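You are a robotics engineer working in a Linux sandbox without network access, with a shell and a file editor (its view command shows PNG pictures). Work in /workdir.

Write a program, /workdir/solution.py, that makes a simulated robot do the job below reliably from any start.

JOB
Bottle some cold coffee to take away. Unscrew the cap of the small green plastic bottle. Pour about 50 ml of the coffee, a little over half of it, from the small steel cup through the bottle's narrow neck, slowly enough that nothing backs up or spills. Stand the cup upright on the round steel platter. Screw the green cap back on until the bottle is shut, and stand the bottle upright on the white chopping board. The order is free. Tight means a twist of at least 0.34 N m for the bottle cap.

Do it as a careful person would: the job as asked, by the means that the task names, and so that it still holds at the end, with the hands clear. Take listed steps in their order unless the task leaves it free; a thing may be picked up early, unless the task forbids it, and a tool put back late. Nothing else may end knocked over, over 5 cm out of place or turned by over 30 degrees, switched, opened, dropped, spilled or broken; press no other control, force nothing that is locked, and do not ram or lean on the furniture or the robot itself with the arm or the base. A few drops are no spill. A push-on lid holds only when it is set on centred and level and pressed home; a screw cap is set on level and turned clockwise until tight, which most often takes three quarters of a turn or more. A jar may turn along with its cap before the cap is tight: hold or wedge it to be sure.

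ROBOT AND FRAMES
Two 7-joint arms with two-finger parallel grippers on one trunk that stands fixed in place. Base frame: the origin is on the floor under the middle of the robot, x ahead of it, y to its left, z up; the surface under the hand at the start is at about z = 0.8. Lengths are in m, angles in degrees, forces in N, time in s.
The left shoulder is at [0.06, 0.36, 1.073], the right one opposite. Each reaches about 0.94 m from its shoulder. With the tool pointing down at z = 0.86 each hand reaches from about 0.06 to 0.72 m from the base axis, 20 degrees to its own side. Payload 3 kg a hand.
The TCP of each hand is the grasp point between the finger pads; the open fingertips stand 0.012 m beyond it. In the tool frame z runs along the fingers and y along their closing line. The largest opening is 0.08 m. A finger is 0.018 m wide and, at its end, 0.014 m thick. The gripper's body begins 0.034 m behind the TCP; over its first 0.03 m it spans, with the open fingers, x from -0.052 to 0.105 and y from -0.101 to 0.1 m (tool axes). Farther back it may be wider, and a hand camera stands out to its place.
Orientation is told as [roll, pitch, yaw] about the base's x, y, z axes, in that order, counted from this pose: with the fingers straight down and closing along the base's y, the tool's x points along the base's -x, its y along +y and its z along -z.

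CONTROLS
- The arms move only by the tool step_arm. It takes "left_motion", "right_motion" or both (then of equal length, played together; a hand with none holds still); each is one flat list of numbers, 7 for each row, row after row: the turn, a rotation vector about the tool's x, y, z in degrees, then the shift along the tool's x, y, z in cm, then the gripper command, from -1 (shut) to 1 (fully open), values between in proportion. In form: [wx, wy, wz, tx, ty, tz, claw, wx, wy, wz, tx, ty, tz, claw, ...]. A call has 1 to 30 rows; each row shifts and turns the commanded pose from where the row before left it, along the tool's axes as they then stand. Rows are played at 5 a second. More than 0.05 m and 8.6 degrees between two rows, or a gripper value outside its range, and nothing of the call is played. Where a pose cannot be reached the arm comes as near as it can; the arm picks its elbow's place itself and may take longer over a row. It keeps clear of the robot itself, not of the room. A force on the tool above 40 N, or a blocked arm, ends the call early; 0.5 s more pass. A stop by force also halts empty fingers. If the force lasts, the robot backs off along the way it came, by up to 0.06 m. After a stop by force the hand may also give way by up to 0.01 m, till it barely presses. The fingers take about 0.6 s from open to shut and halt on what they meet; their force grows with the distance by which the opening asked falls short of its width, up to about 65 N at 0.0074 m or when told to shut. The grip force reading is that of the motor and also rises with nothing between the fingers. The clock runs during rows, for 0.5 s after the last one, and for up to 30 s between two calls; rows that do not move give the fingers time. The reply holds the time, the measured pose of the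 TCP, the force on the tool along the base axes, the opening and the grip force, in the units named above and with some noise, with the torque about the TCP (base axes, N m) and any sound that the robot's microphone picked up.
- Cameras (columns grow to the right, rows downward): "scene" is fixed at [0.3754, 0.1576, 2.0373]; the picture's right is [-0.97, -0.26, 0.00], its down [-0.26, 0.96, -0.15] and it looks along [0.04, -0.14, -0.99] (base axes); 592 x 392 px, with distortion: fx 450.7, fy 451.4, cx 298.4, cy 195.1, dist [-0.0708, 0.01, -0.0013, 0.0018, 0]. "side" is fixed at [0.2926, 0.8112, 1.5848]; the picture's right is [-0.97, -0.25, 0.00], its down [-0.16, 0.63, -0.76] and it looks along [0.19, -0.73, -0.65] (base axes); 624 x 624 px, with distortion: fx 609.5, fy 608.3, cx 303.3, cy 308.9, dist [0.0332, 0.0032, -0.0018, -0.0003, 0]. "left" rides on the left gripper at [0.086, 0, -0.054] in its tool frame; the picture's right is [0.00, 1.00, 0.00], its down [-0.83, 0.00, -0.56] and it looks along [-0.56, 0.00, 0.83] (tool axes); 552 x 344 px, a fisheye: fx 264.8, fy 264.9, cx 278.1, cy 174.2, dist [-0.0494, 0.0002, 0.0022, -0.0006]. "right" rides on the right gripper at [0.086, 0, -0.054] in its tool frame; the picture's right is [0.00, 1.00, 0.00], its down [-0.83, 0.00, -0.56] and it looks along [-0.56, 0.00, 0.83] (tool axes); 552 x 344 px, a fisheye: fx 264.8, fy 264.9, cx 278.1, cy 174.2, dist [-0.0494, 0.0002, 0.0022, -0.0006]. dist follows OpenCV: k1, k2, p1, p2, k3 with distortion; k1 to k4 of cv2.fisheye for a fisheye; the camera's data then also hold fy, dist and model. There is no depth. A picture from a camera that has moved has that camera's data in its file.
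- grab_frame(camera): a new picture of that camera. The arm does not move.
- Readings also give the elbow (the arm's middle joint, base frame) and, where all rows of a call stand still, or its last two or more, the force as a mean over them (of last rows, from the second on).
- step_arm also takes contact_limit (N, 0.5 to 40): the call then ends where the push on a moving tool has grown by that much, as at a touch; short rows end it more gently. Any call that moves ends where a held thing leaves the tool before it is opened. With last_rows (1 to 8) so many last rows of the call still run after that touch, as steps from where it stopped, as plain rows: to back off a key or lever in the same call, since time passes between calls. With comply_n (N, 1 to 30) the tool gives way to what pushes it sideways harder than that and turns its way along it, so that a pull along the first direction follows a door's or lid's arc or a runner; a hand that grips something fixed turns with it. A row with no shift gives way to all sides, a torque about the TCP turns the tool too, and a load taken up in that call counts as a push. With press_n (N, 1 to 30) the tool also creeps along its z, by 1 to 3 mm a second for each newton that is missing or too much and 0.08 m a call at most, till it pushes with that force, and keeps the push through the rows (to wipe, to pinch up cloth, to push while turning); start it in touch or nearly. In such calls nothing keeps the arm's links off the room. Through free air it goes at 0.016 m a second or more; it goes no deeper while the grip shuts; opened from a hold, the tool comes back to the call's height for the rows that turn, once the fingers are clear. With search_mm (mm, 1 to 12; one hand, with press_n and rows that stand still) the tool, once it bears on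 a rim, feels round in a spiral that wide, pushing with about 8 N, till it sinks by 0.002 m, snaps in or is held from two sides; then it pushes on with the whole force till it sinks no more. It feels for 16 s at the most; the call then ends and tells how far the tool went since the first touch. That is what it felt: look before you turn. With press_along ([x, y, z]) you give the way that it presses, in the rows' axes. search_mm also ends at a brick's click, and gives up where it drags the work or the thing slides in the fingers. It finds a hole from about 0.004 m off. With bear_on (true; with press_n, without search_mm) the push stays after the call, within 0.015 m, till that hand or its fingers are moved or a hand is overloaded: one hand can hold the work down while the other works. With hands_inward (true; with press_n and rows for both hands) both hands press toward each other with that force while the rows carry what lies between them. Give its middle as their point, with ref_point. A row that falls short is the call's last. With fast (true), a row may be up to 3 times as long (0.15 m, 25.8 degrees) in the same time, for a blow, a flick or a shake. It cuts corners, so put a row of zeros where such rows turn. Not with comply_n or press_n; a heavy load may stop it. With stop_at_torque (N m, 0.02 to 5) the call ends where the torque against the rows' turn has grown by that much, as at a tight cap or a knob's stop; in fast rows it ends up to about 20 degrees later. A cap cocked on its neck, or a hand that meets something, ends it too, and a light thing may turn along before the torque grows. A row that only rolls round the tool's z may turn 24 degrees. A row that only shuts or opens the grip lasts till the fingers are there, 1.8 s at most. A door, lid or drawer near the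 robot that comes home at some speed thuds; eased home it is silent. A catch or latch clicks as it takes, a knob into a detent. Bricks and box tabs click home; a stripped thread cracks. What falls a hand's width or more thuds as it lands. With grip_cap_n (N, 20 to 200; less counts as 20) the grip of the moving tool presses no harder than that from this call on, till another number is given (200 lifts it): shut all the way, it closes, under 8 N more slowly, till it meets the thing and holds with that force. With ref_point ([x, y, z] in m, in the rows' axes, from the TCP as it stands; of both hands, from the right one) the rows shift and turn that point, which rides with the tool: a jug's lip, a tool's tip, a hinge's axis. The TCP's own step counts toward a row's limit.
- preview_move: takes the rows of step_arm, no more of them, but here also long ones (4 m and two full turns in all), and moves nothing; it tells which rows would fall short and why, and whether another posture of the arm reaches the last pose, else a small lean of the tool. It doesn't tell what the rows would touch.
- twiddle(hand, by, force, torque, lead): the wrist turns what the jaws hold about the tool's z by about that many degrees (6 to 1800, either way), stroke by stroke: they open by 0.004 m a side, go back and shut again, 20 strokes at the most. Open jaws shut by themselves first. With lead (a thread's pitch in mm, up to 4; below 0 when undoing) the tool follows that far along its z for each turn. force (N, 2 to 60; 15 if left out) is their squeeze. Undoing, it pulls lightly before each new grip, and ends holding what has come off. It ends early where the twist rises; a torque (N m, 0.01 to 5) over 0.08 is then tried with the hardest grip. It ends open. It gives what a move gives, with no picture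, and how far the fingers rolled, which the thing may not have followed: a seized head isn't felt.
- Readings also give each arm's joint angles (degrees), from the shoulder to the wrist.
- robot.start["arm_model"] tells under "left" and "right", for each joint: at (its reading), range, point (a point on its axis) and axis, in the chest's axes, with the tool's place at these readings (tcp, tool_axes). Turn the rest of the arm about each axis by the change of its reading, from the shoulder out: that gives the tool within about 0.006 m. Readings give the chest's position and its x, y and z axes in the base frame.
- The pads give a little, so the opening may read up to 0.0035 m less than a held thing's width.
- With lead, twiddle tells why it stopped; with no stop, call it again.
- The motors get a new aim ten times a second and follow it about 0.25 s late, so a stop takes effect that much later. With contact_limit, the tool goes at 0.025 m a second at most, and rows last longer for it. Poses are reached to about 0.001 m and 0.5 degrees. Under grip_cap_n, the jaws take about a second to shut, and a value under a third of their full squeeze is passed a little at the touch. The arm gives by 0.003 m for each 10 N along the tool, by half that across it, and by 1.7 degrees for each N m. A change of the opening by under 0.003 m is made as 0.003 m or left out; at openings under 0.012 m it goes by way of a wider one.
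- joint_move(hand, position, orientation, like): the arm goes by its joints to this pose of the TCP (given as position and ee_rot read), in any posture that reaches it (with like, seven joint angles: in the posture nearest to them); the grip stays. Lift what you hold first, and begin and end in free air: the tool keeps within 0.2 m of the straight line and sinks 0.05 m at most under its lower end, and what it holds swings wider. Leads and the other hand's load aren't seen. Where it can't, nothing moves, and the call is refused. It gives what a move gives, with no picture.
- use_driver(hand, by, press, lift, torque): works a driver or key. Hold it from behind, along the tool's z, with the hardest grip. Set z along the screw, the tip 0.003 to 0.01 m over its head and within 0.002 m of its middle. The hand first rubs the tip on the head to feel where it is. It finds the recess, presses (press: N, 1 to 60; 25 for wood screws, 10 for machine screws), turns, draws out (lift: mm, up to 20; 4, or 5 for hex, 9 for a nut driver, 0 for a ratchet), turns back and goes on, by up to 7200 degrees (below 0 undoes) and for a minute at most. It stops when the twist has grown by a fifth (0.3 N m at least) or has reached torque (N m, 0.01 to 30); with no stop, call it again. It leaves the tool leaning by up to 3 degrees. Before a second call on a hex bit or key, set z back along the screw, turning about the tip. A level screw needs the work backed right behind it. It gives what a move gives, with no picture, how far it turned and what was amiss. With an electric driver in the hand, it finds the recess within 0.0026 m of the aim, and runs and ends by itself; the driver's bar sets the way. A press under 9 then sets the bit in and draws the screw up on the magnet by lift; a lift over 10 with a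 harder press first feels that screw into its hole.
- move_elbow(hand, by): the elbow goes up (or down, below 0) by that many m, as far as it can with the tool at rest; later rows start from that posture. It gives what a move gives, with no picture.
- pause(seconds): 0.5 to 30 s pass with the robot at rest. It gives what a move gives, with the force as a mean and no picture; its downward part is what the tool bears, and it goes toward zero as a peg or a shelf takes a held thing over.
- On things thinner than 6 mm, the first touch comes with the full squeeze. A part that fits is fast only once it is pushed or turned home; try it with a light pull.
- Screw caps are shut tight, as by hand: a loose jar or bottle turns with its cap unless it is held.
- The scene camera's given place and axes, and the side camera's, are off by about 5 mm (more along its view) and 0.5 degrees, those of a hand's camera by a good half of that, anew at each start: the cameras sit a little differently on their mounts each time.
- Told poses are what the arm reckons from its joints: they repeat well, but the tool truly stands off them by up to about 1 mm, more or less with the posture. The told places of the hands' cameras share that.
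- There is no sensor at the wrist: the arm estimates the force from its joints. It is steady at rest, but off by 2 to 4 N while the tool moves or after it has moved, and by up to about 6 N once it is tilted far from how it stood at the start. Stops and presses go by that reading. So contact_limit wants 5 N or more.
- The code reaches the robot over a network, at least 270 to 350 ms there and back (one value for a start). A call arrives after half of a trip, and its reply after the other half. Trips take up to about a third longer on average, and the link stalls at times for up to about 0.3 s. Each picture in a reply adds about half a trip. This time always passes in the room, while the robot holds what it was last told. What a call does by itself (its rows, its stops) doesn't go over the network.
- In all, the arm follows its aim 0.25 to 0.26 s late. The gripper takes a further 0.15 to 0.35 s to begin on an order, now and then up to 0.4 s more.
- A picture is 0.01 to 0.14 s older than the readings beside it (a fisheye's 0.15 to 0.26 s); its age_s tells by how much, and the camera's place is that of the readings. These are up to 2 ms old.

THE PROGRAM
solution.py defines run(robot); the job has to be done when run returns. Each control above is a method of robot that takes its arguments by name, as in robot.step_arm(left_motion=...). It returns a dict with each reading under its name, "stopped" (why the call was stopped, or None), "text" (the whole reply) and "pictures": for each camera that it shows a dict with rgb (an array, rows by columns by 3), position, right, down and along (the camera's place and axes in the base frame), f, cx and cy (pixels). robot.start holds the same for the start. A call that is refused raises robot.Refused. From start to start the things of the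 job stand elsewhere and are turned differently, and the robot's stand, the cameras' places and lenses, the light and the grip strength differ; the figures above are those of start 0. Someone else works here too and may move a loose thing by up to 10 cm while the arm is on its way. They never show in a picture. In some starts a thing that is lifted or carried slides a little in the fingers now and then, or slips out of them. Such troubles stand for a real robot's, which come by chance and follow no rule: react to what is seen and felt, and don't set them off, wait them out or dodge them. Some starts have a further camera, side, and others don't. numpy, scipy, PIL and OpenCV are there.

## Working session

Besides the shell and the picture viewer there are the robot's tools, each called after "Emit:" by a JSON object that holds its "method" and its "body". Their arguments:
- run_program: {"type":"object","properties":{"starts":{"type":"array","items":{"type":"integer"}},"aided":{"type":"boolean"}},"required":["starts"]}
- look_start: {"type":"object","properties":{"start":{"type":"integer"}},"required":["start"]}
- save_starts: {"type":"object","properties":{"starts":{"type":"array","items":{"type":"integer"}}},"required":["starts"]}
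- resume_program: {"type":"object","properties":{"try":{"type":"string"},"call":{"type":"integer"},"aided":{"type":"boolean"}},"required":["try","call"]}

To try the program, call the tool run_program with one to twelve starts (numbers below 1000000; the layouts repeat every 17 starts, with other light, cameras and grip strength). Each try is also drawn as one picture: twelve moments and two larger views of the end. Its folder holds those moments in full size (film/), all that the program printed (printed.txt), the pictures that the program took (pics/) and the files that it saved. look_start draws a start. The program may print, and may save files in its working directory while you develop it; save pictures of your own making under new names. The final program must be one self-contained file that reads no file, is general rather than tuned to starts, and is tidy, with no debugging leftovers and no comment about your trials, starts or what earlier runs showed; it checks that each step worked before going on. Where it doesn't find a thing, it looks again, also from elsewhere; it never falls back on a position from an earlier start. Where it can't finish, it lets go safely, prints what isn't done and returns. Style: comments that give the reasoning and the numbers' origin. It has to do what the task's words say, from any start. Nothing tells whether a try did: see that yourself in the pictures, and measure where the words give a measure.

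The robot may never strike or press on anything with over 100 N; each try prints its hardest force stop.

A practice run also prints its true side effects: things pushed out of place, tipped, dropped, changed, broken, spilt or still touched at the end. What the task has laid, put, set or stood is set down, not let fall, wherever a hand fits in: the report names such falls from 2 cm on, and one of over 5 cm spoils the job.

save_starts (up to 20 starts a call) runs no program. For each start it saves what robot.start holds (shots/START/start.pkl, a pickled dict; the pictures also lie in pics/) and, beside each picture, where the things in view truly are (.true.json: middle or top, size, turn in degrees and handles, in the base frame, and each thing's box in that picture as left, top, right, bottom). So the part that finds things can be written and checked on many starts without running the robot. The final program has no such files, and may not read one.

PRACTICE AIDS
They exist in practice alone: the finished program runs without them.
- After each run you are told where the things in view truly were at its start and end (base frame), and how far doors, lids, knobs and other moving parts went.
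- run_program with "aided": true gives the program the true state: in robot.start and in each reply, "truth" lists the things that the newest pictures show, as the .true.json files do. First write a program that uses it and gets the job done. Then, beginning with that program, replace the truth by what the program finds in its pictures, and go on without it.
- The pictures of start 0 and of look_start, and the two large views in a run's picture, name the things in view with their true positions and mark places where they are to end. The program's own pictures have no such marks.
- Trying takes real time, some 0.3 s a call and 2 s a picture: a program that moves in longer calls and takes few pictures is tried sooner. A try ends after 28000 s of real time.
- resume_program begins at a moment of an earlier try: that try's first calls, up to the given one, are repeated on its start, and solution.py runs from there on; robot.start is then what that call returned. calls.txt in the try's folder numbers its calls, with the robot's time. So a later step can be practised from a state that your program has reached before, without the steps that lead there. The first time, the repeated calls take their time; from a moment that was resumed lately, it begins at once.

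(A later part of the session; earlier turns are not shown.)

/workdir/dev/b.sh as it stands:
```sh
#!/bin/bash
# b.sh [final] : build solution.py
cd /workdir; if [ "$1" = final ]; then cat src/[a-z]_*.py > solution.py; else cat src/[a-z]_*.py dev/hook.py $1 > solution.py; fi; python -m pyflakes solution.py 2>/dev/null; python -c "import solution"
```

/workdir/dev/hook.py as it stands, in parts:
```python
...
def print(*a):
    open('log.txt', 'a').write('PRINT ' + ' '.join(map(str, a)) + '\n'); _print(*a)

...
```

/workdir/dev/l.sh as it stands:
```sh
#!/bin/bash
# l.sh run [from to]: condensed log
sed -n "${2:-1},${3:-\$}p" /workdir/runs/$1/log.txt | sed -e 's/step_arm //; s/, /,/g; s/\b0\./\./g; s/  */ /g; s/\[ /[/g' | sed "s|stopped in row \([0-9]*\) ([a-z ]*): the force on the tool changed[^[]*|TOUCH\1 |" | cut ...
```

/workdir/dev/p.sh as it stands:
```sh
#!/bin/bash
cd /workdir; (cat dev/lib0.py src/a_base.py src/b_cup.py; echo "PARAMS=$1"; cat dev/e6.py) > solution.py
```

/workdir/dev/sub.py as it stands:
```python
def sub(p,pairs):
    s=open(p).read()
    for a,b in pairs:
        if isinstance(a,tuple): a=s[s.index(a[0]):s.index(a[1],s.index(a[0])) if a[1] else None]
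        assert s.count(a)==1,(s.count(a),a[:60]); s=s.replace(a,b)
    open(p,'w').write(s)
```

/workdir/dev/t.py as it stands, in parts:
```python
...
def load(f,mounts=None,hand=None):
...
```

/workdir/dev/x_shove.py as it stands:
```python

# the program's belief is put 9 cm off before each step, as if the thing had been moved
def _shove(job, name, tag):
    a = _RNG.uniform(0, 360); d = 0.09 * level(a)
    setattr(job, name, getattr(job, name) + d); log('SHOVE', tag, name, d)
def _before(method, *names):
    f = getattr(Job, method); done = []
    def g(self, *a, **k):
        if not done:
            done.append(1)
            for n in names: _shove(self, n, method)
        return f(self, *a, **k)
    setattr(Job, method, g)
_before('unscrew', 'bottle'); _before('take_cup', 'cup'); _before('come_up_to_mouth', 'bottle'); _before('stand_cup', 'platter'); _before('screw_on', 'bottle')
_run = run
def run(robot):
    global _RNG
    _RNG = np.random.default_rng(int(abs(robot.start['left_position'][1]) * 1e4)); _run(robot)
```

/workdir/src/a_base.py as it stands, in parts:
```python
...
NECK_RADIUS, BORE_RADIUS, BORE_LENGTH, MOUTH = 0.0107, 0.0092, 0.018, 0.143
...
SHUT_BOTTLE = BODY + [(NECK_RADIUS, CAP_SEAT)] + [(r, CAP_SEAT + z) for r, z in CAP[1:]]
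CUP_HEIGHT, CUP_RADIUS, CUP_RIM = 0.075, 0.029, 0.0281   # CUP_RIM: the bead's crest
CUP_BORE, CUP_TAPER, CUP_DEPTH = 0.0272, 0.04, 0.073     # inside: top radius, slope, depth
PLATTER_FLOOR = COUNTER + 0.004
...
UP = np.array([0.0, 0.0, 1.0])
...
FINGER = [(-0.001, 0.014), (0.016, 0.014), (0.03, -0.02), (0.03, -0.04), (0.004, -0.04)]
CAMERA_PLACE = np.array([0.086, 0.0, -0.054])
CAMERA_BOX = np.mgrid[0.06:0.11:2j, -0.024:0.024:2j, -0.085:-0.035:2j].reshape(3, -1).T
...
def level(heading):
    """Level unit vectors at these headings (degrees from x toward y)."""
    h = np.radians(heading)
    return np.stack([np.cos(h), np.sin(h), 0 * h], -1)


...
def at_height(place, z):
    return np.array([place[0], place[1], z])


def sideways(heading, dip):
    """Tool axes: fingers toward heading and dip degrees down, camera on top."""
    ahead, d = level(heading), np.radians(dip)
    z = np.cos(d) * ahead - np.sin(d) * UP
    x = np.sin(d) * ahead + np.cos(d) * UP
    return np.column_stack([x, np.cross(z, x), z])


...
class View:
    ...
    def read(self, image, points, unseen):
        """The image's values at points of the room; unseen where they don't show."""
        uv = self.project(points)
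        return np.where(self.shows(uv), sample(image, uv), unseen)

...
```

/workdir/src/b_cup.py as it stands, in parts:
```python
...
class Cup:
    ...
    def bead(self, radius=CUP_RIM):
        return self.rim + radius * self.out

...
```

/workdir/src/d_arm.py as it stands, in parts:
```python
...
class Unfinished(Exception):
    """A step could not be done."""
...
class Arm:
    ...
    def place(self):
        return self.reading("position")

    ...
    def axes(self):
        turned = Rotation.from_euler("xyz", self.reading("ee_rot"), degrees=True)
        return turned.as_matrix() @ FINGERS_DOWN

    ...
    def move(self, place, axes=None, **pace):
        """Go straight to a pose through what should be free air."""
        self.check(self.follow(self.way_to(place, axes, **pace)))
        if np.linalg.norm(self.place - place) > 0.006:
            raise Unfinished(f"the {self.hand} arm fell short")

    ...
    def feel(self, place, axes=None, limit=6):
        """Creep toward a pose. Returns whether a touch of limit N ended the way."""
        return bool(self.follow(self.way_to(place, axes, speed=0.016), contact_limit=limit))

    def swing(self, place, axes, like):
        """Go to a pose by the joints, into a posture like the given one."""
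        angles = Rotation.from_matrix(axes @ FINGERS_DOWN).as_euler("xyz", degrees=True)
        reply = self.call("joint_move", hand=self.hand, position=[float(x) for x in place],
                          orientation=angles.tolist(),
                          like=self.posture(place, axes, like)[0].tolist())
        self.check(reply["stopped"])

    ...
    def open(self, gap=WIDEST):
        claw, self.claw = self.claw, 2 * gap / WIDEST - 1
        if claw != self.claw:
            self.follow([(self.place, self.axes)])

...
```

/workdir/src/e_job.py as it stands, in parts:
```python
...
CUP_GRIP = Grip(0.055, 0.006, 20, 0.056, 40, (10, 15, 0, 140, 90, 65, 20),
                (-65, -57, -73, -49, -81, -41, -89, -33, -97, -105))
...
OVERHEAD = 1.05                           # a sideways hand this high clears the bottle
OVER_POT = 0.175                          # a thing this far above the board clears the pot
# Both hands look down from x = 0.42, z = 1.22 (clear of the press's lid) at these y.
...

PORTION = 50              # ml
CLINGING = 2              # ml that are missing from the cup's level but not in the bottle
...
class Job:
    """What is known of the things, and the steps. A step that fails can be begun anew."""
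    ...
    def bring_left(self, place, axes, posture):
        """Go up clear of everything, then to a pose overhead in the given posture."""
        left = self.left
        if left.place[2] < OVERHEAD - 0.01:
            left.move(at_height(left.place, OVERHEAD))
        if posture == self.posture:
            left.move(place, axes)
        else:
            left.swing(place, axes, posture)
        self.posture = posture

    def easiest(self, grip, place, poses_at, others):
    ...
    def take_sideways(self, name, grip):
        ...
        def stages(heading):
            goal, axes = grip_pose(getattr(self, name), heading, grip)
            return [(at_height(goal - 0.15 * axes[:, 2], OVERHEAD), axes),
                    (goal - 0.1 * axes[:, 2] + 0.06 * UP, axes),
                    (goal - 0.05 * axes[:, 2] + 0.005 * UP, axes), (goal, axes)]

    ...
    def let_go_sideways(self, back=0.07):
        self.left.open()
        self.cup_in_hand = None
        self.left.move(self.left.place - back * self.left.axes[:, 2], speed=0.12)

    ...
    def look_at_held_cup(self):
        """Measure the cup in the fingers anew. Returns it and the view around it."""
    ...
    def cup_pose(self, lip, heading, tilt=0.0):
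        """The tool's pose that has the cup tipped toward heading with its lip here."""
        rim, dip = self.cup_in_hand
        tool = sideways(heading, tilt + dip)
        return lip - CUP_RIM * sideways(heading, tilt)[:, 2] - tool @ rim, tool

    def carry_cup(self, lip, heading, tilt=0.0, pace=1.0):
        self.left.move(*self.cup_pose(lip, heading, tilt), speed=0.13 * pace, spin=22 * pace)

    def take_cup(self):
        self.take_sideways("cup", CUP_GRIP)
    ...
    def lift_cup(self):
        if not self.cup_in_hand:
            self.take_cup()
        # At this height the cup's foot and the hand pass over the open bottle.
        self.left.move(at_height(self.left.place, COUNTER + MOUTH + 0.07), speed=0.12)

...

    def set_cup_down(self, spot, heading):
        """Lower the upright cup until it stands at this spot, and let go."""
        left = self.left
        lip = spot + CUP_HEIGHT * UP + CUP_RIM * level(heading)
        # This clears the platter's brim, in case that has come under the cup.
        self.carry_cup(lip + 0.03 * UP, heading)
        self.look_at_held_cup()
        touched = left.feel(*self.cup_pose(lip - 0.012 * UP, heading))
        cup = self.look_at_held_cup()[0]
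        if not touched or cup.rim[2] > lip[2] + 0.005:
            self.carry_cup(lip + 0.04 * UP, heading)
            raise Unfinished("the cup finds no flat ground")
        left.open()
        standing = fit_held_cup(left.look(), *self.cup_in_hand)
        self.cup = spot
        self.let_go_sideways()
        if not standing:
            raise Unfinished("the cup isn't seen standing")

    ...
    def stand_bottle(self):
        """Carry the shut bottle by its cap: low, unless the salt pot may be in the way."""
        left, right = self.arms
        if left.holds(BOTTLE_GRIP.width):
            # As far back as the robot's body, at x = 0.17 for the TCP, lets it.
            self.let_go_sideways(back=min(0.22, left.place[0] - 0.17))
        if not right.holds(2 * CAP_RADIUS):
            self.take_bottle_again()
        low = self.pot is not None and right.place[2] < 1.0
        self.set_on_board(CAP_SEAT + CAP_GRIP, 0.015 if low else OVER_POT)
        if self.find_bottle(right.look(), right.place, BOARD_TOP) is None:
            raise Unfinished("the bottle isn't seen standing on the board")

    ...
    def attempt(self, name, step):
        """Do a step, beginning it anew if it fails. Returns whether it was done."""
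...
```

```bash
cd /workdir && python - <<'E'
exec(open('dev/sub.py').read())
sub('src/a_base.py',[
('''CUP_HEIGHT, CUP_RADIUS, CUP_RIM = 0.075, 0.029, 0.0281   # CUP_RIM: the bead's crest
''','''CUP_HEIGHT = 0.075
CUP_RADIUS, CUP_RIM, CUP_FOOT = 0.029, 0.0281, 0.025     # radii: the bead, its crest, the foot
'''),
('''CAMERA_PLACE = np.array''','''PALM = np.array([-0.032, 0.0, -0.034])    # the body's edge that is away from the camera
CAMERA_PLACE = np.array'''),
])
sub('src/e_job.py',[
(('''    def set_cup_down(self, spot, heading):''','''        left.open()
        standing = '''),
'''    def landing(self, spot, heading):
        """The tool's pose that has the cup's foot on a spot. If the tapered cup has crept
        up in the fingers, the palm would meet the platter's 22 mm brim first; the cup
        is then tipped a little, to land on the front of its foot."""
        rim, dip = self.cup_in_hand
        for tilt in range(25):
            tool = sideways(heading, tilt + dip)
            toe = tool @ rim + sideways(heading, tilt) @ [-CUP_HEIGHT, 0, CUP_FOOT]
            if (tool @ PALM - toe)[2] > 0.027:
                break
        return spot + CUP_FOOT * level(heading) - toe, tool

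    def set_cup_down(self, spot, heading):
        """Lower the cup until it stands at this spot, and let go."""
        left = self.left
        # This clears the platter's brim, in case that has come under the cup.
        left.move(*self.landing(spot + 0.03 * UP, heading), speed=CARRY_SPEED, spin=CARRY_SPIN)
        self.look_at_held_cup()
        touched = left.feel(*self.landing(spot - 0.012 * UP, heading))
        cup = self.look_at_held_cup()[0]
        lowest = (cup.bead(CUP_FOOT) - CUP_HEIGHT * cup.axis)[:, 2].min()
        if not touched or lowest > spot[2] + 0.007:
            left.move(left.place + 0.04 * UP, speed=CARRY_SPEED)
            raise Unfinished("the cup finds no flat ground")
'''),
('''        self.left.move(*self.cup_pose(lip, heading, tilt), speed=0.13 * pace, spin=22 * pace)
''','''        self.left.move(*self.cup_pose(lip, heading, tilt),
                       speed=CARRY_SPEED * pace, spin=CARRY_SPIN * pace)
'''),
('''COUNTER + MOUTH + 0.07), speed=0.12)''','''COUNTER + MOUTH + 0.07), speed=CARRY_SPEED)'''),
('''PORTION = 50 ''','''CARRY_SPEED, CARRY_SPIN = 0.12, 22    # per second; at this pace the coffee hardly sways
PORTION = 50 '''),
('''        if posture == self.posture:
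            left.move(place, axes)
        else:
            left.swing(place, axes, posture)
        self.posture = posture
''','''        if posture != self.posture:
            try:
                left.swing(place, axes, posture)
            except left.robot.Refused:
                # Farther from the trunk and the other arm there is more room for it.
                left.swing(place + [0.1, 0.1, 0.05], axes, posture)
            self.posture = posture
        if np.linalg.norm(left.place - place) > 0.003:
            left.move(place, axes)
'''),
('''            return [(at_height(goal - 0.15 * axes[:, 2], OVERHEAD), axes),
''','''            back = min(0.15, goal[0] - NEAREST)
            return [(at_height(goal - back * axes[:, 2], OVERHEAD), axes),
'''),
('''            # As far back as the robot's body, at x = 0.17 for the TCP, lets it.
            self.let_go_sideways(back=min(0.22, left.place[0] - 0.17))
''','''            self.let_go_sideways(back=min(0.22, left.place[0] - NEAREST))
'''),
('''OVER_POT = 0.175 ''','''NEAREST = 0.17                            # the trunk lets it come back as far as this x
OVER_POT = 0.175 '''),
])
E
dev/b.sh dev/x_shove.py
```

```text
(no output)
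```

Emit:
{"method": "run_program", "body": {"starts": [63,67,70,71,72,73], "aided": true}}

```text
start 63: the program ran to its end; ended at 190 s after 110 calls; force stops 0; side effects: pick cup tipped; pick cup on the floor; spilled 89 ml or g; pick cup was dropped, not set down; something was spilt; picture: runs/043_start63/film.png
truly, at the start (base frame, m): lime juice bottle middle [0.313, 0.053, 0.871], turned 22.0 degrees; steel cup middle [0.387, 0.329, 0.838], turned 64.0 degrees; platter top [0.41, 0.52, 0.804], turned 180.0 degrees; white chopping board top [0.413, -0.4, 0.814], turned 180.0 degrees; left press lid middle [0.767, -0.184, 1.051], turned to 17.5 degrees (shut 0.0, open 42.0); slice of bread middle [0.667, -0.237, 1.004]; slice of bread middle [0.669, -0.236, 0.991]; slice of bread middle [0.669, -0.237, 0.979]; slice of bread middle [0.669, -0.237, 0.966]; sandwich press plug middle [0.982, 0.04, 1.16], turned -90.0 degrees; bottle cap middle [0.313, 0.053, 0.938], turned 22.0 degrees; left press dial middle [0.561, -0.2, 0.864], turned to 0.0 degrees (shut 0.0, open 240.0); drip tray middle [0.578, -0.304, 0.915], turned 180.0 degrees
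truly, at the end (base frame, m): lime juice bottle middle [0.348, -0.016, 0.871], turned 13.0 degrees; steel cup middle [-0.959, 0.34, 0.038], turned 132.0 degrees; platter top [0.41, 0.52, 0.804], turned 180.0 degrees; white chopping board top [0.413, -0.4, 0.814], turned 180.0 degrees; salt pot cap middle [0.449, -0.566, 0.965], turned 180.0 degrees; bottle cap middle [0.411, -0.394, 0.822], turned 154.0 degrees; drip tray middle [0.578, -0.304, 0.915], turned 180.0 degrees; salt pot middle [0.449, -0.566, 0.887], turned 180.0 degrees; right press dial middle [0.56, -0.465, 0.864], turned to 0.0 degrees (shut 0.0, open 240.0); chopping board middle [0.413, -0.438, 0.807], turned 180.0 degrees; slice of bread middle [0.667, -0.237, 1.004]; slice of bread middle [0.669, -0.236, 0.991]; slice of bread middle [0.669, -0.237, 0.979]; left press dial middle [0.561, -0.2, 0.864], turned to 0.0 degrees (shut 0.0, open 240.0); slice of bread middle [0.669, -0.237, 0.966]; right press lid middle [0.77, -0.428, 1.058], turned to 20.5 degrees (shut 0.0, open 42.0)
truly, parts that move: left press lid turns from 0 (shut) to 42 (open) degrees: 17.5 at the start, 17.5 to 17.5 on the way, 17.5 at the end; left press dial turns from 0 (shut) to 240 (open) degrees: 0 at the start, 0 to 0 on the way, 0 at the end; right press dial turns from 0 (shut) to 240 (open) degrees: 0 at the start, 0 to 0 on the way, 0 at the end; right press lid turns from 0 (shut) to 42 (open) degrees: 20.5 at the start, 20.5 to 20.5 on the way, 20.5 at the end; right counter drawer slides from 0 (shut) to 380 (open) mm: 0 at the start, 0 to 0 on the way, 0 at the end
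Trying to pour the coffee: the left arm stopped: stopped in row 9 (left hand): the held thing left the tool; the commanded pose is now the measured one
Trying to pour the coffee: no sight of the cup
Trying to pour the coffee: no sight of the cup
Not done: pour the coffee; stand the cup on the platter; find the board again; screw the cap on; stand the bottle on the board.

start 67: the program ran to its end; ended at 301 s after 172 calls; force stops 0; side effects: none; picture: runs/043_start67/film.png
truly, at the start (base frame, m): lime juice bottle middle [0.583, -0.044, 0.871], turned -176.0 degrees; steel cup middle [0.55, 0.215, 0.838], turned 45.0 degrees; platter top [0.465, 0.565, 0.804], turned 88.0 degrees; white chopping board top [0.513, -0.5, 0.814], turned 180.0 degrees; slice of bread middle [0.767, -0.337, 1.004]; slice of bread middle [0.769, -0.336, 0.991]; slice of bread middle [0.769, -0.337, 0.979]; bottle cap middle [0.583, -0.044, 0.938], turned -176.0 degrees; slice of bread middle [0.769, -0.337, 0.966]; left press lid middle [0.867, -0.284, 1.051], turned to 17.5 degrees (shut 0.0, open 42.0); drip tray middle [0.678, -0.404, 0.915], turned 180.0 degrees; left press dial middle [0.66, -0.3, 0.864], turned to 0.0 degrees (shut 0.0, open 240.0)
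truly, at the end (base frame, m): lime juice bottle middle [0.512, -0.494, 0.885], turned 75.0 degrees; steel cup middle [0.468, 0.567, 0.842], turned 90.0 degrees; platter top [0.465, 0.565, 0.804], turned 88.0 degrees; white chopping board top [0.513, -0.5, 0.814], turned 180.0 degrees; bottle cap middle [0.512, -0.494, 0.952], turned 165.0 degrees; salt pot cap middle [0.549, -0.666, 0.965], turned 180.0 degrees; drip tray middle [0.678, -0.404, 0.915], turned 180.0 degrees; salt pot middle [0.549, -0.666, 0.887], turned 180.0 degrees; right press dial middle [0.66, -0.565, 0.864], turned to 0.0 degrees (shut 0.0, open 240.0); chopping board middle [0.513, -0.538, 0.807], turned 180.0 degrees; slice of bread middle [0.767, -0.337, 1.004]; slice of bread middle [0.769, -0.336, 0.991]; slice of bread middle [0.769, -0.337, 0.979]; left press dial middle [0.66, -0.3, 0.864], turned to 0.0 degrees (shut 0.0, open 240.0); slice of bread middle [0.769, -0.337, 0.966]; slice of bread middle [0.711, -0.029, 0.81]
truly, parts that move: left press lid turns from 0 (shut) to 42 (open) degrees: 17.5 at the start, 17.5 to 17.5 on the way, 17.5 at the end; left press dial turns from 0 (shut) to 240 (open) degrees: 0 at the start, 0 to 0 on the way, 0 at the end; right press dial turns from 0 (shut) to 240 (open) degrees: 0 at the start, 0 to 0 on the way, 0 at the end; right press lid turns from 0 (shut) to 42 (open) degrees: 20.5 at the start, 20.5 to 20.5 on the way, 20.5 at the end; right counter drawer slides from 0 (shut) to 380 (open) mm: 0 at the start, 0 to 0 on the way, 0 at the end; left counter drawer slides from 0 (shut) to 380 (open) mm: 0 at the start, 0 to 0 on the way, 0 at the end
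Poured about 49 ml.
Shut the cap with about 0.6 N m.
Done.

start 70: the program ran to its end; ended at 325 s after 174 calls; force stops 0; side effects: none; picture: runs/043_start70/film.png
truly, at the start (base frame, m): lime juice bottle middle [0.48, 0.055, 0.871], turned -165.0 degrees; steel cup middle [0.508, 0.239, 0.838], turned -52.0 degrees; platter top [0.429, 0.614, 0.804], turned 0.0 degrees; white chopping board top [0.479, -0.404, 0.814], turned -7.0 degrees; salt pot cap middle [0.464, -0.235, 0.965], turned -7.0 degrees; bottle cap middle [0.48, 0.055, 0.938], turned -165.0 degrees; slice of bread middle [0.717, -0.286, 1.004]; salt pot middle [0.464, -0.235, 0.887], turned -7.0 degrees; slice of bread middle [0.719, -0.286, 0.991]; slice of bread middle [0.719, -0.287, 0.979]; slice of bread middle [0.719, -0.286, 0.966]; left press lid middle [0.817, -0.233, 1.051], turned to 17.5 degrees (shut 0.0, open 42.0); left press dial middle [0.611, -0.25, 0.864], turned to 0.0 degrees (shut 0.0, open 240.0)
truly, at the end (base frame, m): lime juice bottle middle [0.48, -0.41, 0.885], turned 71.0 degrees; steel cup middle [0.432, 0.616, 0.842], turned -4.0 degrees; platter top [0.429, 0.614, 0.804], turned 0.0 degrees; white chopping board top [0.479, -0.404, 0.814], turned -7.0 degrees; bottle cap middle [0.48, -0.41, 0.952], turned 164.0 degrees; salt pot cap middle [0.464, -0.235, 0.965], turned -7.0 degrees; drip tray middle [0.628, -0.354, 0.915], turned -180.0 degrees; salt pot middle [0.464, -0.235, 0.887], turned -7.0 degrees; chopping board middle [0.484, -0.366, 0.807], turned -7.0 degrees; right press dial middle [0.611, -0.515, 0.864], turned to 0.0 degrees (shut 0.0, open 240.0); slice of bread middle [0.717, -0.286, 1.004]; slice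 of bread middle [0.719, -0.286, 0.991]; slice of bread middle [0.719, -0.287, 0.979]; left press dial middle [0.611, -0.25, 0.864], turned to 0.0 degrees (shut 0.0, open 240.0); slice of bread middle [0.719, -0.286, 0.966]; right press lid middle [0.82, -0.477, 1.058], turned to 20.5 degrees (shut 0.0, open 42.0)
truly, parts that move: left press lid turns from 0 (shut) to 42 (open) degrees: 17.5 at the start, 17.5 to 17.5 on the way, 17.5 at the end; left press dial turns from 0 (shut) to 240 (open) degrees: 0 at the start, 0 to 0 on the way, 0 at the end; right press dial turns from 0 (shut) to 240 (open) degrees: 0 at the start, 0 to 0 on the way, 0 at the end; right press lid turns from 0 (shut) to 42 (open) degrees: 20.5 at the start, 20.5 to 20.5 on the way, 20.5 at the end; right counter drawer slides from 0 (shut) to 380 (open) mm: 0 at the start, 0 to 0 on the way, 0 at the end; left counter drawer slides from 0 (shut) to 380 (open) mm: 0 at the start, 0 to 0 on the way, 0 at the end
Poured about 52 ml.
Shut the cap with about 0.5 N m.
Done.

start 71: the program ran to its end; ended at 329 s after 177 calls; force stops 0; side effects: none; picture: runs/043_start71/film.png
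truly, at the start (base frame, m): lime juice bottle middle [0.436, -0.1, 0.871], turned 58.0 degrees; steel cup middle [0.419, 0.153, 0.838], turned -167.0 degrees; platter top [0.4, 0.416, 0.804], turned -97.0 degrees; white chopping board top [0.413, -0.55, 0.814], turned 180.0 degrees; slice of bread middle [0.667, -0.387, 1.004]; slice of bread middle [0.669, -0.386, 0.991]; slice of bread middle [0.669, -0.387, 0.979]; left press lid middle [0.767, -0.334, 1.051], turned to 17.5 degrees (shut 0.0, open 42.0); lid middle [0.9, 0.3, 1.067], turned -85.0 degrees; slice of bread middle [0.669, -0.387, 0.966]; bottle cap middle [0.436, -0.1, 0.938], turned 58.0 degrees; left press dial middle [0.56, -0.35, 0.864], turned to 0.0 degrees (shut 0.0, open 240.0); drip tray middle [0.578, -0.454, 0.915], turned 180.0 degrees; spice jar middle [0.85, 0.225, 1.5], turned -92.0 degrees; spice jar middle [0.85, 0.3, 1.5], turned -86.0 degrees; slice of cheese middle [0.65, 0.225, 0.811]
truly, at the end (base frame, m): lime juice bottle middle [0.409, -0.543, 0.885], turned -54.0 degrees; steel cup middle [0.404, 0.411, 0.842], turned -129.0 degrees; platter top [0.4, 0.416, 0.804], turned -97.0 degrees; white chopping board top [0.413, -0.55, 0.814], turned 180.0 degrees; bottle cap middle [0.409, -0.543, 0.952], turned 38.0 degrees; salt pot cap middle [0.449, -0.716, 0.965], turned 180.0 degrees; drip tray middle [0.578, -0.454, 0.915], turned 180.0 degrees; salt pot middle [0.449, -0.716, 0.887], turned 180.0 degrees; chopping board middle [0.413, -0.588, 0.807], turned 180.0 degrees; right press dial middle [0.56, -0.615, 0.864], turned to 0.0 degrees (shut 0.0, open 240.0); slice of bread middle [0.667, -0.387, 1.004]; slice of bread middle [0.669, -0.386, 0.991]; left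 press dial middle [0.56, -0.35, 0.864], turned to 0.0 degrees (shut 0.0, open 240.0); slice of bread middle [0.669, -0.387, 0.979]; slice of bread middle [0.669, -0.387, 0.966]; right press lid middle [0.77, -0.578, 1.058], turned to 20.5 degrees (shut 0.0, open 42.0)
truly, parts that move: left press lid turns from 0 (shut) to 42 (open) degrees: 17.5 at the start, 17.5 to 17.5 on the way, 17.5 at the end; left press dial turns from 0 (shut) to 240 (open) degrees: 0 at the start, 0 to 0 on the way, 0 at the end; right press lid turns from 0 (shut) to 42 (open) degrees: 20.5 at the start, 20.5 to 20.5 on the way, 20.5 at the end; right press dial turns from 0 (shut) to 240 (open) degrees: 0 at the start, 0 to 0 on the way, 0 at the end; right counter drawer slides from 0 (shut) to 380 (open) mm: 0 at the start, 0 to 0 on the way, 0 at the end; left counter drawer slides from 0 (shut) to 380 (open) mm: 0 at the start, 0 to 0 on the way, 0 at the end
Poured about 51 ml.
Shut the cap with about 0.5 N m.
Done.

start 72: the program ran to its end; ended at 326 s after 183 calls; force stops 0; side effects: none; picture: runs/043_start72/film.png
truly, at the start (base frame, m): lime juice bottle middle [0.312, 0.01, 0.871], turned -164.0 degrees; steel cup middle [0.347, 0.272, 0.838], turned 12.0 degrees; platter top [0.32, 0.624, 0.804], turned -87.0 degrees; white chopping board top [0.363, -0.45, 0.814], turned 180.0 degrees; slice of bread middle [0.617, -0.287, 1.004]; left press lid middle [0.717, -0.234, 1.051], turned to 17.5 degrees (shut 0.0, open 42.0); slice of bread middle [0.619, -0.286, 0.991]; slice of bread middle [0.619, -0.287, 0.979]; slice of bread middle [0.619, -0.287, 0.966]; left press dial middle [0.511, -0.25, 0.864], turned to 0.0 degrees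 (shut 0.0, open 240.0); drip tray middle [0.528, -0.354, 0.915], turned 180.0 degrees; bottle cap middle [0.312, 0.01, 0.938], turned -164.0 degrees; lid middle [0.85, 0.4, 1.067], turned -85.0 degrees; slice of bread middle [0.561, 0.022, 0.81]; right press lid middle [0.72, -0.478, 1.058], turned to 20.5 degrees (shut 0.0, open 42.0); slice of tomato middle [0.545, 0.49, 0.808], turned 180.0 degrees
truly, at the end (base frame, m): lime juice bottle middle [0.36, -0.442, 0.885], turned 54.0 degrees; steel cup middle [0.321, 0.623, 0.842], turned 83.0 degrees; platter top [0.32, 0.624, 0.804], turned -87.0 degrees; white chopping board top [0.363, -0.45, 0.814], turned 180.0 degrees; bottle cap middle [0.36, -0.442, 0.952], turned 150.0 degrees; salt pot cap middle [0.399, -0.616, 0.965], turned 180.0 degrees; drip tray middle [0.528, -0.354, 0.915], turned 180.0 degrees; salt pot middle [0.399, -0.616, 0.887], turned 180.0 degrees; right press dial middle [0.51, -0.515, 0.864], turned to 0.0 degrees (shut 0.0, open 240.0); chopping board middle [0.363, -0.488, 0.807], turned 180.0 degrees; slice of bread middle [0.617, -0.287, 1.004]; slice of bread middle [0.619, -0.286, 0.991]; slice of bread middle [0.619, -0.287, 0.979]; left press dial middle [0.511, -0.25, 0.864], turned to 0.0 degrees (shut 0.0, open 240.0); slice of bread middle [0.619, -0.287, 0.966]; right press lid middle [0.72, -0.478, 1.058], turned to 20.5 degrees (shut 0.0, open 42.0)
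truly, parts that move: left press lid turns from 0 (shut) to 42 (open) degrees: 17.5 at the start, 17.5 to 17.5 on the way, 17.5 at the end; left press dial turns from 0 (shut) to 240 (open) degrees: 0 at the start, 0 to 0 on the way, 0 at the end; right press lid turns from 0 (shut) to 42 (open) degrees: 20.5 at the start, 20.5 to 20.5 on the way, 20.5 at the end; right press dial turns from 0 (shut) to 240 (open) degrees: 0 at the start, 0 to 0 on the way, 0 at the end; right counter drawer slides from 0 (shut) to 380 (open) mm: 0 at the start, 0 to 0 on the way, 0 at the end; left counter drawer slides from 0 (shut) to 380 (open) mm: 0 at the start, 0 to 0 on the way, 0 at the end
Poured about 49 ml.
Shut the cap with about 0.7 N m.
Done.

start 73: the program ran to its end; ended at 333 s after 181 calls; force stops 0; side effects: none; picture: runs/043_start73/film.png
truly, at the start (base frame, m): lime juice bottle middle [0.337, 0.117, 0.871], turned -150.0 degrees; steel cup middle [0.441, 0.238, 0.838], turned -38.0 degrees; platter top [0.356, 0.5, 0.804], turned -89.0 degrees; white chopping board top [0.363, -0.45, 0.814], turned -180.0 degrees; lid middle [0.85, 0.4, 1.067], turned -85.0 degrees; left press lid middle [0.717, -0.233, 1.051], turned to 17.5 degrees (shut 0.0, open 42.0); slice of bread middle [0.617, -0.286, 1.004]; slice of bread middle [0.619, -0.286, 0.991]; slice of bread middle [0.619, -0.287, 0.979]; slice of cheese middle [0.6, 0.325, 0.811]; slice of cheese middle [0.6, 0.325, 0.808]; side plate middle [0.6, 0.325, 0.81], turned 180.0 degrees; slice of bread middle [0.619, -0.286, 0.966]; slice of tomato middle [0.545, 0.49, 0.808], turned -180.0 degrees; slice of cucumber middle [0.615, 0.48, 0.807], turned -180.0 degrees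; sunflower oil bottle middle [0.85, 0.4, 0.936], turned -85.0 degrees
truly, at the end (base frame, m): lime juice bottle middle [0.36, -0.442, 0.885], turned 71.0 degrees; steel cup middle [0.356, 0.495, 0.842], turned -4.0 degrees; platter top [0.356, 0.5, 0.804], turned -88.0 degrees; white chopping board top [0.363, -0.45, 0.814], turned 180.0 degrees; bottle cap middle [0.36, -0.442, 0.952], turned 166.0 degrees; salt pot cap middle [0.399, -0.616, 0.965], turned 180.0 degrees; drip tray middle [0.528, -0.354, 0.915], turned -180.0 degrees; salt pot middle [0.399, -0.616, 0.887], turned 180.0 degrees; chopping board middle [0.363, -0.488, 0.807], turned 180.0 degrees; right press dial middle [0.511, -0.515, 0.864], turned to 0.0 degrees (shut 0.0, open 240.0); slice of bread middle [0.617, -0.286, 1.004]; slice of bread middle [0.619, -0.286, 0.991]; left press dial middle [0.511, -0.25, 0.864], turned to 0.0 degrees (shut 0.0, open 240.0); slice of bread middle [0.619, -0.287, 0.979]; slice of bread middle [0.619, -0.286, 0.966]; right press lid middle [0.72, -0.477, 1.058], turned to 20.5 degrees (shut 0.0, open 42.0)
truly, parts that move: left press lid turns from 0 (shut) to 42 (open) degrees: 17.5 at the start, 17.5 to 17.5 on the way, 17.5 at the end; right press lid turns from 0 (shut) to 42 (open) degrees: 20.5 at the start, 20.5 to 20.5 on the way, 20.5 at the end; right press dial turns from 0 (shut) to 240 (open) degrees: 0 at the start, 0 to 0 on the way, 0 at the end; left press dial turns from 0 (shut) to 240 (open) degrees: 0 at the start, 0 to 0 on the way, 0 at the end; right counter drawer slides from 0 (shut) to 380 (open) mm: 0 at the start, 0 to 0 on the way, 0 at the end; left counter drawer slides from 0 (shut) to 380 (open) mm: 0 at the start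, 0 to 0 on the way, 0 at the end
Poured about 50 ml.
Shut the cap with about 0.6 N m.
Done.
```

```bash
cd /workdir; for s in 63; do n=$(grep -n "left the tool" runs/043_start$s/log.txt | head -1 | cut -d: -f1); echo == $s; W=260 dev/l.sh 043_start$s $((n-7)) $((n+4)) | sed 's/; the commanded pose is now the measured one//'; done; for r in runs/043_*; do echo -n "$r "; grep "Cup(" $r/log.txt | tail -1 | cut -c1-60; grep fit_held_cap $r/log.txt | cut -c1-100; done; ls runs/043_start63/film
```

```text
== 63
 find_green [.347 -.0289 .7998] true [.348,-.016,.871] 13.0 0
67 left t 119.5 [.3768,.382,.8783] [3.3,5.7,4.5] [.09,.11,-.43] .0798 .1 [-10 9 -24 155 65 80 14] Ltw -.43
 find_cup [.3867 .3302 .8015] true [.387,.329,.838] 64.0 0
 find_green None true [.348,-.016,.871] 13.0 0
70 left t 123.6 [.3853,.3354,.8575] [3.0,4.9,3.5] [.2,.19,-.51] .0798 .0 [-6 12 -19 156 74 77 12] Ltw -.51
71 left {'grip_cap_n': 40} t 125.8 [.3854,.3356,.8574] [1.5,4.8,5.3] [.37,.1,-.37] .0562 37.9 [-6 12 -19 156 74 77 12] Ltw -.37
 [.019 -. -.0004 20.4939] Cup([.3867 .3297 .8754] tilt .7 87.3ml) true tilt 0
74 left t 130.6 stopped in row 9 (left hand): the held thing left the tool ['heard: thud'] [.3847,.3349,1.0133] [3.6,4.4,3.7] [.1,.04,-.66] .045 .0 [-9 -22 -20 162 61 78 40] Ltw -.66
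PRINT Trying to pour the coffee: the left arm stopped: stopped in row 9 (left hand): the held thing left the tool
75 left t 132.6 ['heard: thud,thud'] [.3847,.3348,1.0133] [3.9,3.8,4.2] [.17,.01,-.59] .08 .0 [-9 -22 -20 162 61 78 40] Ltw -.59
76 left t 134.4 [.3714,.3992,1.037] [3.5,4.2,4.2] [.15,.15,-.53] .08 .1 [-14 -21 -26 157 51 87 41] Ltw -.53
77 left t 135.8 [.3716,.399,1.0501] [3.4,4.4,4.9] [.35,.11,-.5] .08 .0 [-15 -23 -25 156 50 88 43] Ltw -.5
runs/043_start63        [ 0.019  -0.     -0.0004 20.4939] Cup([0.3867 0.3297 
runs/043_start67        [ 0.0271 -0.     -0.0005 15.6838] Cup([0.4682 0.5685 
      fit_held_cap [-0.0007 -0.      0.0135] [  0. 179.  -0.] true [0.582, -0.044, 0.987] -172.0 0
runs/043_start70        [ 0.0185 -0.      0.0001 19.9768] Cup([0.4323 0.6161 
      fit_held_cap [-0.0014 -0.      0.0117] [  -0. -180.    0.] true [0.479, 0.053, 0.988] -172.0 0
runs/043_start71        [ 0.0193 -0.0002 -0.0008 19.7724] Cup([0.4042 0.4114 
      fit_held_cap [-0.0016 -0.0001  0.0115] [   0.  -179.8   -0. ] true [0.435, -0.1, 0.99] 46.0 1
runs/043_start72        [ 0.0223  0.0001  0.0025 15.5872] Cup([0.32   0.6236 
      fit_held_cap [-0.0006 -0.0001  0.0121] [  -0. -180.   -0.] true [0.332, -0.024, 0.989] -172.0 
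runs/043_start73        [ 0.0196 -0.0001 -0.001  20.8478] Cup([0.3558 0.4962 
      fit_held_cap [-0.0021 -0.0001  0.0121] [ -0.  179.2   0. ] true [0.406, 0.044, 0.99] -177.0 0
00_0s.png
01_20s.png
02_30s.png
03_49s.png
04_63s.png
05_82s.png
06_94s.png
07_113s.png
08_126s.png
09_151s.png
10_169s.png
11_190s.png
```

View /workdir/runs/043_start63/film.png

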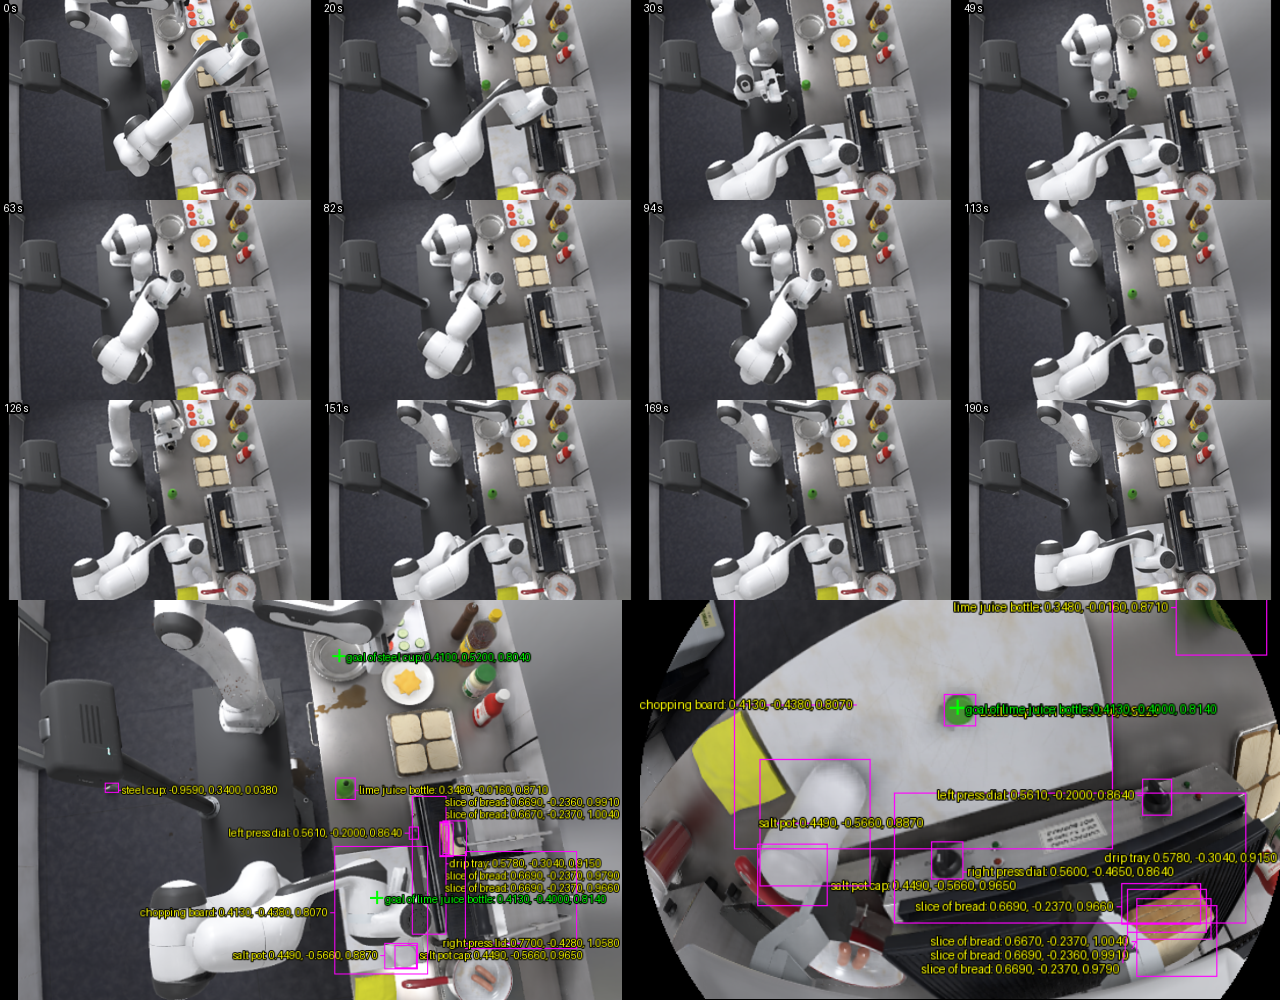

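```bash
cd /workdir && grep -n -B1 "Cup(" runs/042_start67/log.txt | grep -v "^--" | sed -n '23,44p' | cut -c1-75; cat > dev/x_land.py <<'E'

def run(robot):
    job = Job(robot); job.left.claw = job.right.claw = -1; job.capped = False; job.posture = CUP_GRIP.posture
    job.left.mount = MOUNT
    job.platter = np.array([.466, .565, .804]); job.bottle = np.array([.583, -.044, .8]); job.cup = np.array([.546, .22, .8])
    job.cup_in_hand = (np.array([.0388, 0, -.003]), 14.8) if robot.start['t'] < 230 else (np.array([.05, 0, -.002]), 9)
    print(job.attempt('stand', job.stand_cup))
E
python - <<'E'
import pickle
d=pickle.load(open('/workdir/runs/042_start67/v132l.pkl','rb')); open('/workdir/dev/x_land.py','a').write('MOUNT = np.array(%s)\n'%d['mount'].tolist())
E
dev/b.sh dev/x_land.py
```

```text
122-114 step_arm left  t 191.6   [0.6002, -0.0021, 0.9774] [0.9, 0.4, 0.4] 
123:       [ 0.0288  0.     -0.0025 19.1796] Cup([ 0.5906 -0.0278  0.9865] 
126-118 step_arm left  t 200.8   [0.6169, 0.0456, 0.9647] [0.0, -0.3, 0.3] 
127:       [ 0.0289  0.0001 -0.0025 19.1303] Cup([0.6142 0.039  0.9929] til
130-121 step_arm left  t 209.0   [0.411, 0.6525, 0.909] [0.5, -0.7, -1.5] [
131:       [ 0.0388  0.     -0.0033 14.9136] Cup([0.4179 0.6452 0.9465] til
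133-124 step_arm left  t 214.3   [0.4002, 0.6321, 0.8806] [0.0, -0.3, 0.7] 
134:       [ 0.0388  0.     -0.0033 14.7937] Cup([0.4047 0.6272 0.9189] til
136-127 step_arm left  t 219.1   [0.2715, 0.7265, 0.9011] [0.9, -0.2, 0.1] 
137:       [ 0.0388  0.0001 -0.0033 14.8106] Cup([0.2767 0.7221 0.9391] til
139-130 step_arm left  t 223.8   [0.3743, 0.6484, 0.8804] [-0.7, 0.9, 1.9] 
140:       [ 0.0388  0.0001 -0.0033 14.8266] Cup([0.379  0.6444 0.9187] til
142-133 step_arm left  t 228.4   [0.4636, 0.5687, 0.8702] [-0.1, 0.5, 0.6] 
143:       [ 0.0388  0.0001 -0.0033 14.8576] Cup([0.4688 0.5643 0.9086] til
144-136 step_arm left {'contact_limit': 6} t 233.4 stopped in row 10 (left 
145:       [ 0.0388  0.0001 -0.0033 14.8157] Cup([0.4687 0.5637 0.8864] til
148-140 step_arm left  t 239.9   [0.3133, 0.6862, 0.9004] [1.1, -0.7, 0.7] 
149:       [ 0.0459  0.0001 -0.0027 11.4895] Cup([0.3205 0.6806 0.9451] til
151-143 step_arm left  t 244.5   [0.3807, 0.6344, 0.873] [1.1, 1.0, 0.2] [0
152:       [ 0.0459  0.0001 -0.0027 11.4913] Cup([0.3857 0.6304 0.9194] til
154-146 step_arm left  t 249.0   [0.4677, 0.5679, 0.863] [0.1, 0.8, -0.5] [
155:       [ 0.0459  0.0001 -0.0027 11.4952] Cup([0.4729 0.5636 0.9085] til
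```

Emit:
{"method": "resume_program", "body": {"try": "042_start67", "call": 127, "aided": true}}

```text
start 67: the program ran to its end; ended at 245 s after 16 calls; force stops 0; side effects: lime bottle/cap is still touched; picture: runs/044_start67/film.png
truly, at the start (base frame, m): lime juice bottle middle [0.583, -0.044, 0.871], turned -176.0 degrees; steel cup middle [0.55, 0.215, 0.838], turned 45.0 degrees; platter top [0.465, 0.565, 0.804], turned 88.0 degrees; white chopping board top [0.513, -0.5, 0.814], turned 180.0 degrees; slice of bread middle [0.767, -0.337, 1.004]; slice of bread middle [0.769, -0.336, 0.991]; slice of bread middle [0.769, -0.337, 0.979]; bottle cap middle [0.583, -0.044, 0.938], turned -176.0 degrees; slice of bread middle [0.769, -0.337, 0.966]; left press lid middle [0.867, -0.284, 1.051], turned to 17.5 degrees (shut 0.0, open 42.0); drip tray middle [0.678, -0.404, 0.915], turned 180.0 degrees; left press dial middle [0.66, -0.3, 0.864], turned to 0.0 degrees (shut 0.0, open 240.0)
truly, at the end (base frame, m): lime juice bottle middle [0.583, -0.044, 0.871], turned -176.0 degrees; steel cup middle [0.475, 0.56, 0.842], turned 90.0 degrees; platter top [0.465, 0.565, 0.804], turned 88.0 degrees; white chopping board top [0.513, -0.5, 0.814], turned 180.0 degrees; bottle cap middle [0.479, -0.373, 1.007], turned 70.0 degrees; steel platter middle [0.465, 0.565, 0.811], turned 88.0 degrees; drip tray middle [0.678, -0.404, 0.915], turned 180.0 degrees; left press dial middle [0.66, -0.3, 0.864], turned to 0.0 degrees (shut 0.0, open 240.0); chopping board middle [0.513, -0.538, 0.807], turned 180.0 degrees; left counter drawer middle [0.554, 0.732, 0.676], slid to 0.0 (shut 0.0, open 0.38); slice of tomato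 middle [0.695, 0.58, 0.808], turned -100.0 degrees; slice of bread middle [0.767, -0.337, 1.004]; slice of bread middle [0.769, -0.336, 0.991]; slice of bread middle [0.769, -0.337, 0.979]; slice of tomato middle [0.695, 0.51, 0.808], turned -140.0 degrees; slice of bread middle [0.769, -0.337, 0.966]
truly, parts that move: left press lid turns from 0 (shut) to 42 (open) degrees: 17.5 at the start, 17.5 to 17.5 on the way, 17.5 at the end; left press dial turns from 0 (shut) to 240 (open) degrees: 0 at the start, 0 to 0 on the way, 0 at the end; right press dial turns from 0 (shut) to 240 (open) degrees: 0 at the start, 0 to 0 on the way, 0 at the end; right press lid turns from 0 (shut) to 42 (open) degrees: 20.5 at the start, 20.5 to 20.5 on the way, 20.5 at the end; right counter drawer slides from 0 (shut) to 380 (open) mm: 0 at the start, 0 to 0 on the way, 0 at the end; left counter drawer slides from 0 (shut) to 380 (open) mm: 0 at the start, 0 to 0 on the way, 0 at the end
True
```

```bash
cd /workdir && r=$(ls runs | tail -1); W=170 dev/l.sh $r
```

```text
1 left t 220.9 [.3116,.687,.9007] [.2,.1,-.6] [.19,.09,.04] .0536 37.9 [-42 24 -36 134 68 98 18] Ltw .04
 [.0388 .0001 -.0033 14.8182] Cup([.3169 .683 .9387] tilt .1 36.3ml) true tilt 1
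 find_platter [.464 .572 .804] true [.465,.565,.804] 88.0 None
4 left t 225.5 [.3803,.6384,.881] [-.2,.8,-.4] [.32,.12,-.01] .0536 38.1 [-36 23 -30 139 78 91 18] Ltw -.01
 [.0388 .0001 -.0033 14.8506] Cup([.3854 .6342 .9191] tilt .4 36.1ml) true tilt 0
 find_platter [.472 .564 .804] true [.465,.565,.804] 88.0 None
7 left t 230.1 [.4722,.5639,.8759] [.1,.3,.3] [.11,.25,.11] .0536 38.2 [-22 15 -23 143 89 69 25] Ltw .11
 [.0387 .0001 -.0033 15.0264] Cup([.4831 .5554 .9121] tilt 10.6 36.2ml) true tilt 11
10 left {'contact_limit': 6} t 235.7 TOUCH13 [.4735,.5636,.8461] [.0,-.5,-.2] [.2,.21,.09] .0536 38.5 [-23 21 -22 141 91 71 21] Ltw .09
 [.0386 . -.0035 15.4034] Cup([.4827 .5552 .8826] tilt 9.8 36.7ml) true tilt 10
13 left t 239.2 [.4723,.5634,.8462] [.4,-1.2,.6] [.3,.03,.06] .0798 .1 [-23 21 -22 142 91 71 21] Ltw .06
16 left t 244.5 [.4229,.603,.8767] [1.7,.1,1.2] [.3,.19,-.02] .0798 .1 [-27 16 -27 143 81 74 23] Ltw -.02
PRINT True
```

Emit:
{"method": "resume_program", "body": {"try": "042_start67", "call": 153, "aided": true}}

```text
start 67: the program ran to its end; ended at 286 s after 16 calls; force stops 0; side effects: lime bottle/cap is still touched; picture: runs/045_start67/film.png
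truly, at the start (base frame, m): lime juice bottle middle [0.583, -0.044, 0.871], turned -176.0 degrees; steel cup middle [0.55, 0.215, 0.838], turned 45.0 degrees; platter top [0.465, 0.565, 0.804], turned 88.0 degrees; white chopping board top [0.513, -0.5, 0.814], turned 180.0 degrees; slice of bread middle [0.767, -0.337, 1.004]; slice of bread middle [0.769, -0.336, 0.991]; slice of bread middle [0.769, -0.337, 0.979]; bottle cap middle [0.583, -0.044, 0.938], turned -176.0 degrees; slice of bread middle [0.769, -0.337, 0.966]; left press lid middle [0.867, -0.284, 1.051], turned to 17.5 degrees (shut 0.0, open 42.0); drip tray middle [0.678, -0.404, 0.915], turned 180.0 degrees; left press dial middle [0.66, -0.3, 0.864], turned to 0.0 degrees (shut 0.0, open 240.0)
truly, at the end (base frame, m): lime juice bottle middle [0.583, -0.044, 0.871], turned -176.0 degrees; steel cup middle [0.473, 0.563, 0.842], turned 90.0 degrees; platter top [0.465, 0.565, 0.804], turned 88.0 degrees; white chopping board top [0.513, -0.5, 0.814], turned 180.0 degrees; bottle cap middle [0.479, -0.373, 1.007], turned 70.0 degrees; steel platter middle [0.465, 0.565, 0.811], turned 88.0 degrees; drip tray middle [0.678, -0.404, 0.915], turned 180.0 degrees; left press dial middle [0.66, -0.3, 0.864], turned to 0.0 degrees (shut 0.0, open 240.0); chopping board middle [0.513, -0.538, 0.807], turned 180.0 degrees; left counter drawer middle [0.554, 0.732, 0.676], slid to 0.0 (shut 0.0, open 0.38); slice of tomato middle [0.695, 0.58, 0.808], turned -100.0 degrees; slice of bread middle [0.767, -0.337, 1.004]; slice of bread middle [0.769, -0.336, 0.991]; slice of bread middle [0.769, -0.337, 0.979]; slice of bread middle [0.769, -0.337, 0.966]; slice of tomato middle [0.695, 0.51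, 0.808], turned -140.0 degrees
truly, parts that move: left press lid turns from 0 (shut) to 42 (open) degrees: 17.5 at the start, 17.5 to 17.5 on the way, 17.5 at the end; left press dial turns from 0 (shut) to 240 (open) degrees: 0 at the start, 0 to 0 on the way, 0 at the end; right press dial turns from 0 (shut) to 240 (open) degrees: 0 at the start, 0 to 0 on the way, 0 at the end; left counter drawer slides from 0 (shut) to 380 (open) mm: 0 at the start, 0 to 0 on the way, 0 at the end
True
```

```bash
cd /workdir && r=$(ls runs | tail -1); W=170 dev/l.sh $r
```

```text
1 left t 260.9 [.3128,.6865,.8897] [2.1,.3,1.2] [.17,.23,-.15] .0536 37.9 [-48 29 -32 132 69 103 16] Ltw -.15
 [.0388 .0001 -.0033 14.8139] Cup([.3153 .6849 .9285] tilt 5.5 37.3ml) true tilt 6
 find_platter [.456 .576 .804] true [.465,.565,.804] 88.0 None
4 left t 266.0 [.3721,.6417,.8806] [-.5,1.3,.2] [.24,.09,-.13] .0536 38.6 [-39 22 -28 139 76 91 18] Ltw -.13
 [.0388 .0001 -.0033 14.8058] Cup([.3771 .6377 .9188] tilt .2 37.1ml) true tilt 0
 find_platter [.468 .568 .804] true [.465,.565,.804] 88.0 None
7 left t 270.9 [.4687,.5685,.8769] [-1.3,-.4,.7] [.33,.14,.2] .0536 38.0 [-25 15 -20 143 88 69 25] Ltw .2
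 [.0388 .0001 -.0033 14.6665] Cup([.4795 .5599 .9131] tilt 10.9 36.2ml) true tilt 11
10 left {'contact_limit': 6} t 276.7 TOUCH15 [.4697,.5668,.8427] [-.4,.2,2.2] [.17,.16,.05] .0532 36.0 [-26 21 -19 141 90 70 21] Ltw .05
 [.043 . -.0039 13.6382] Cup([.4814 .5574 .8831] tilt 12.0 36.8ml) true tilt 11
13 left t 281.1 [.4696,.5668,.8427] [-.8,.1,2.7] [.22,.2,.1] .0802 .0 [-26 21 -19 141 90 70 21] Ltw .1
16 left t 285.9 [.4193,.6057,.8733] [1.1,-.5,1.2] [.24,-.05,.03] .0802 .1 [-30 16 -25 143 80 73 23] Ltw .03
PRINT True
```

```bash
cd /workdir && dev/b.sh
```

```text
(no output)
```

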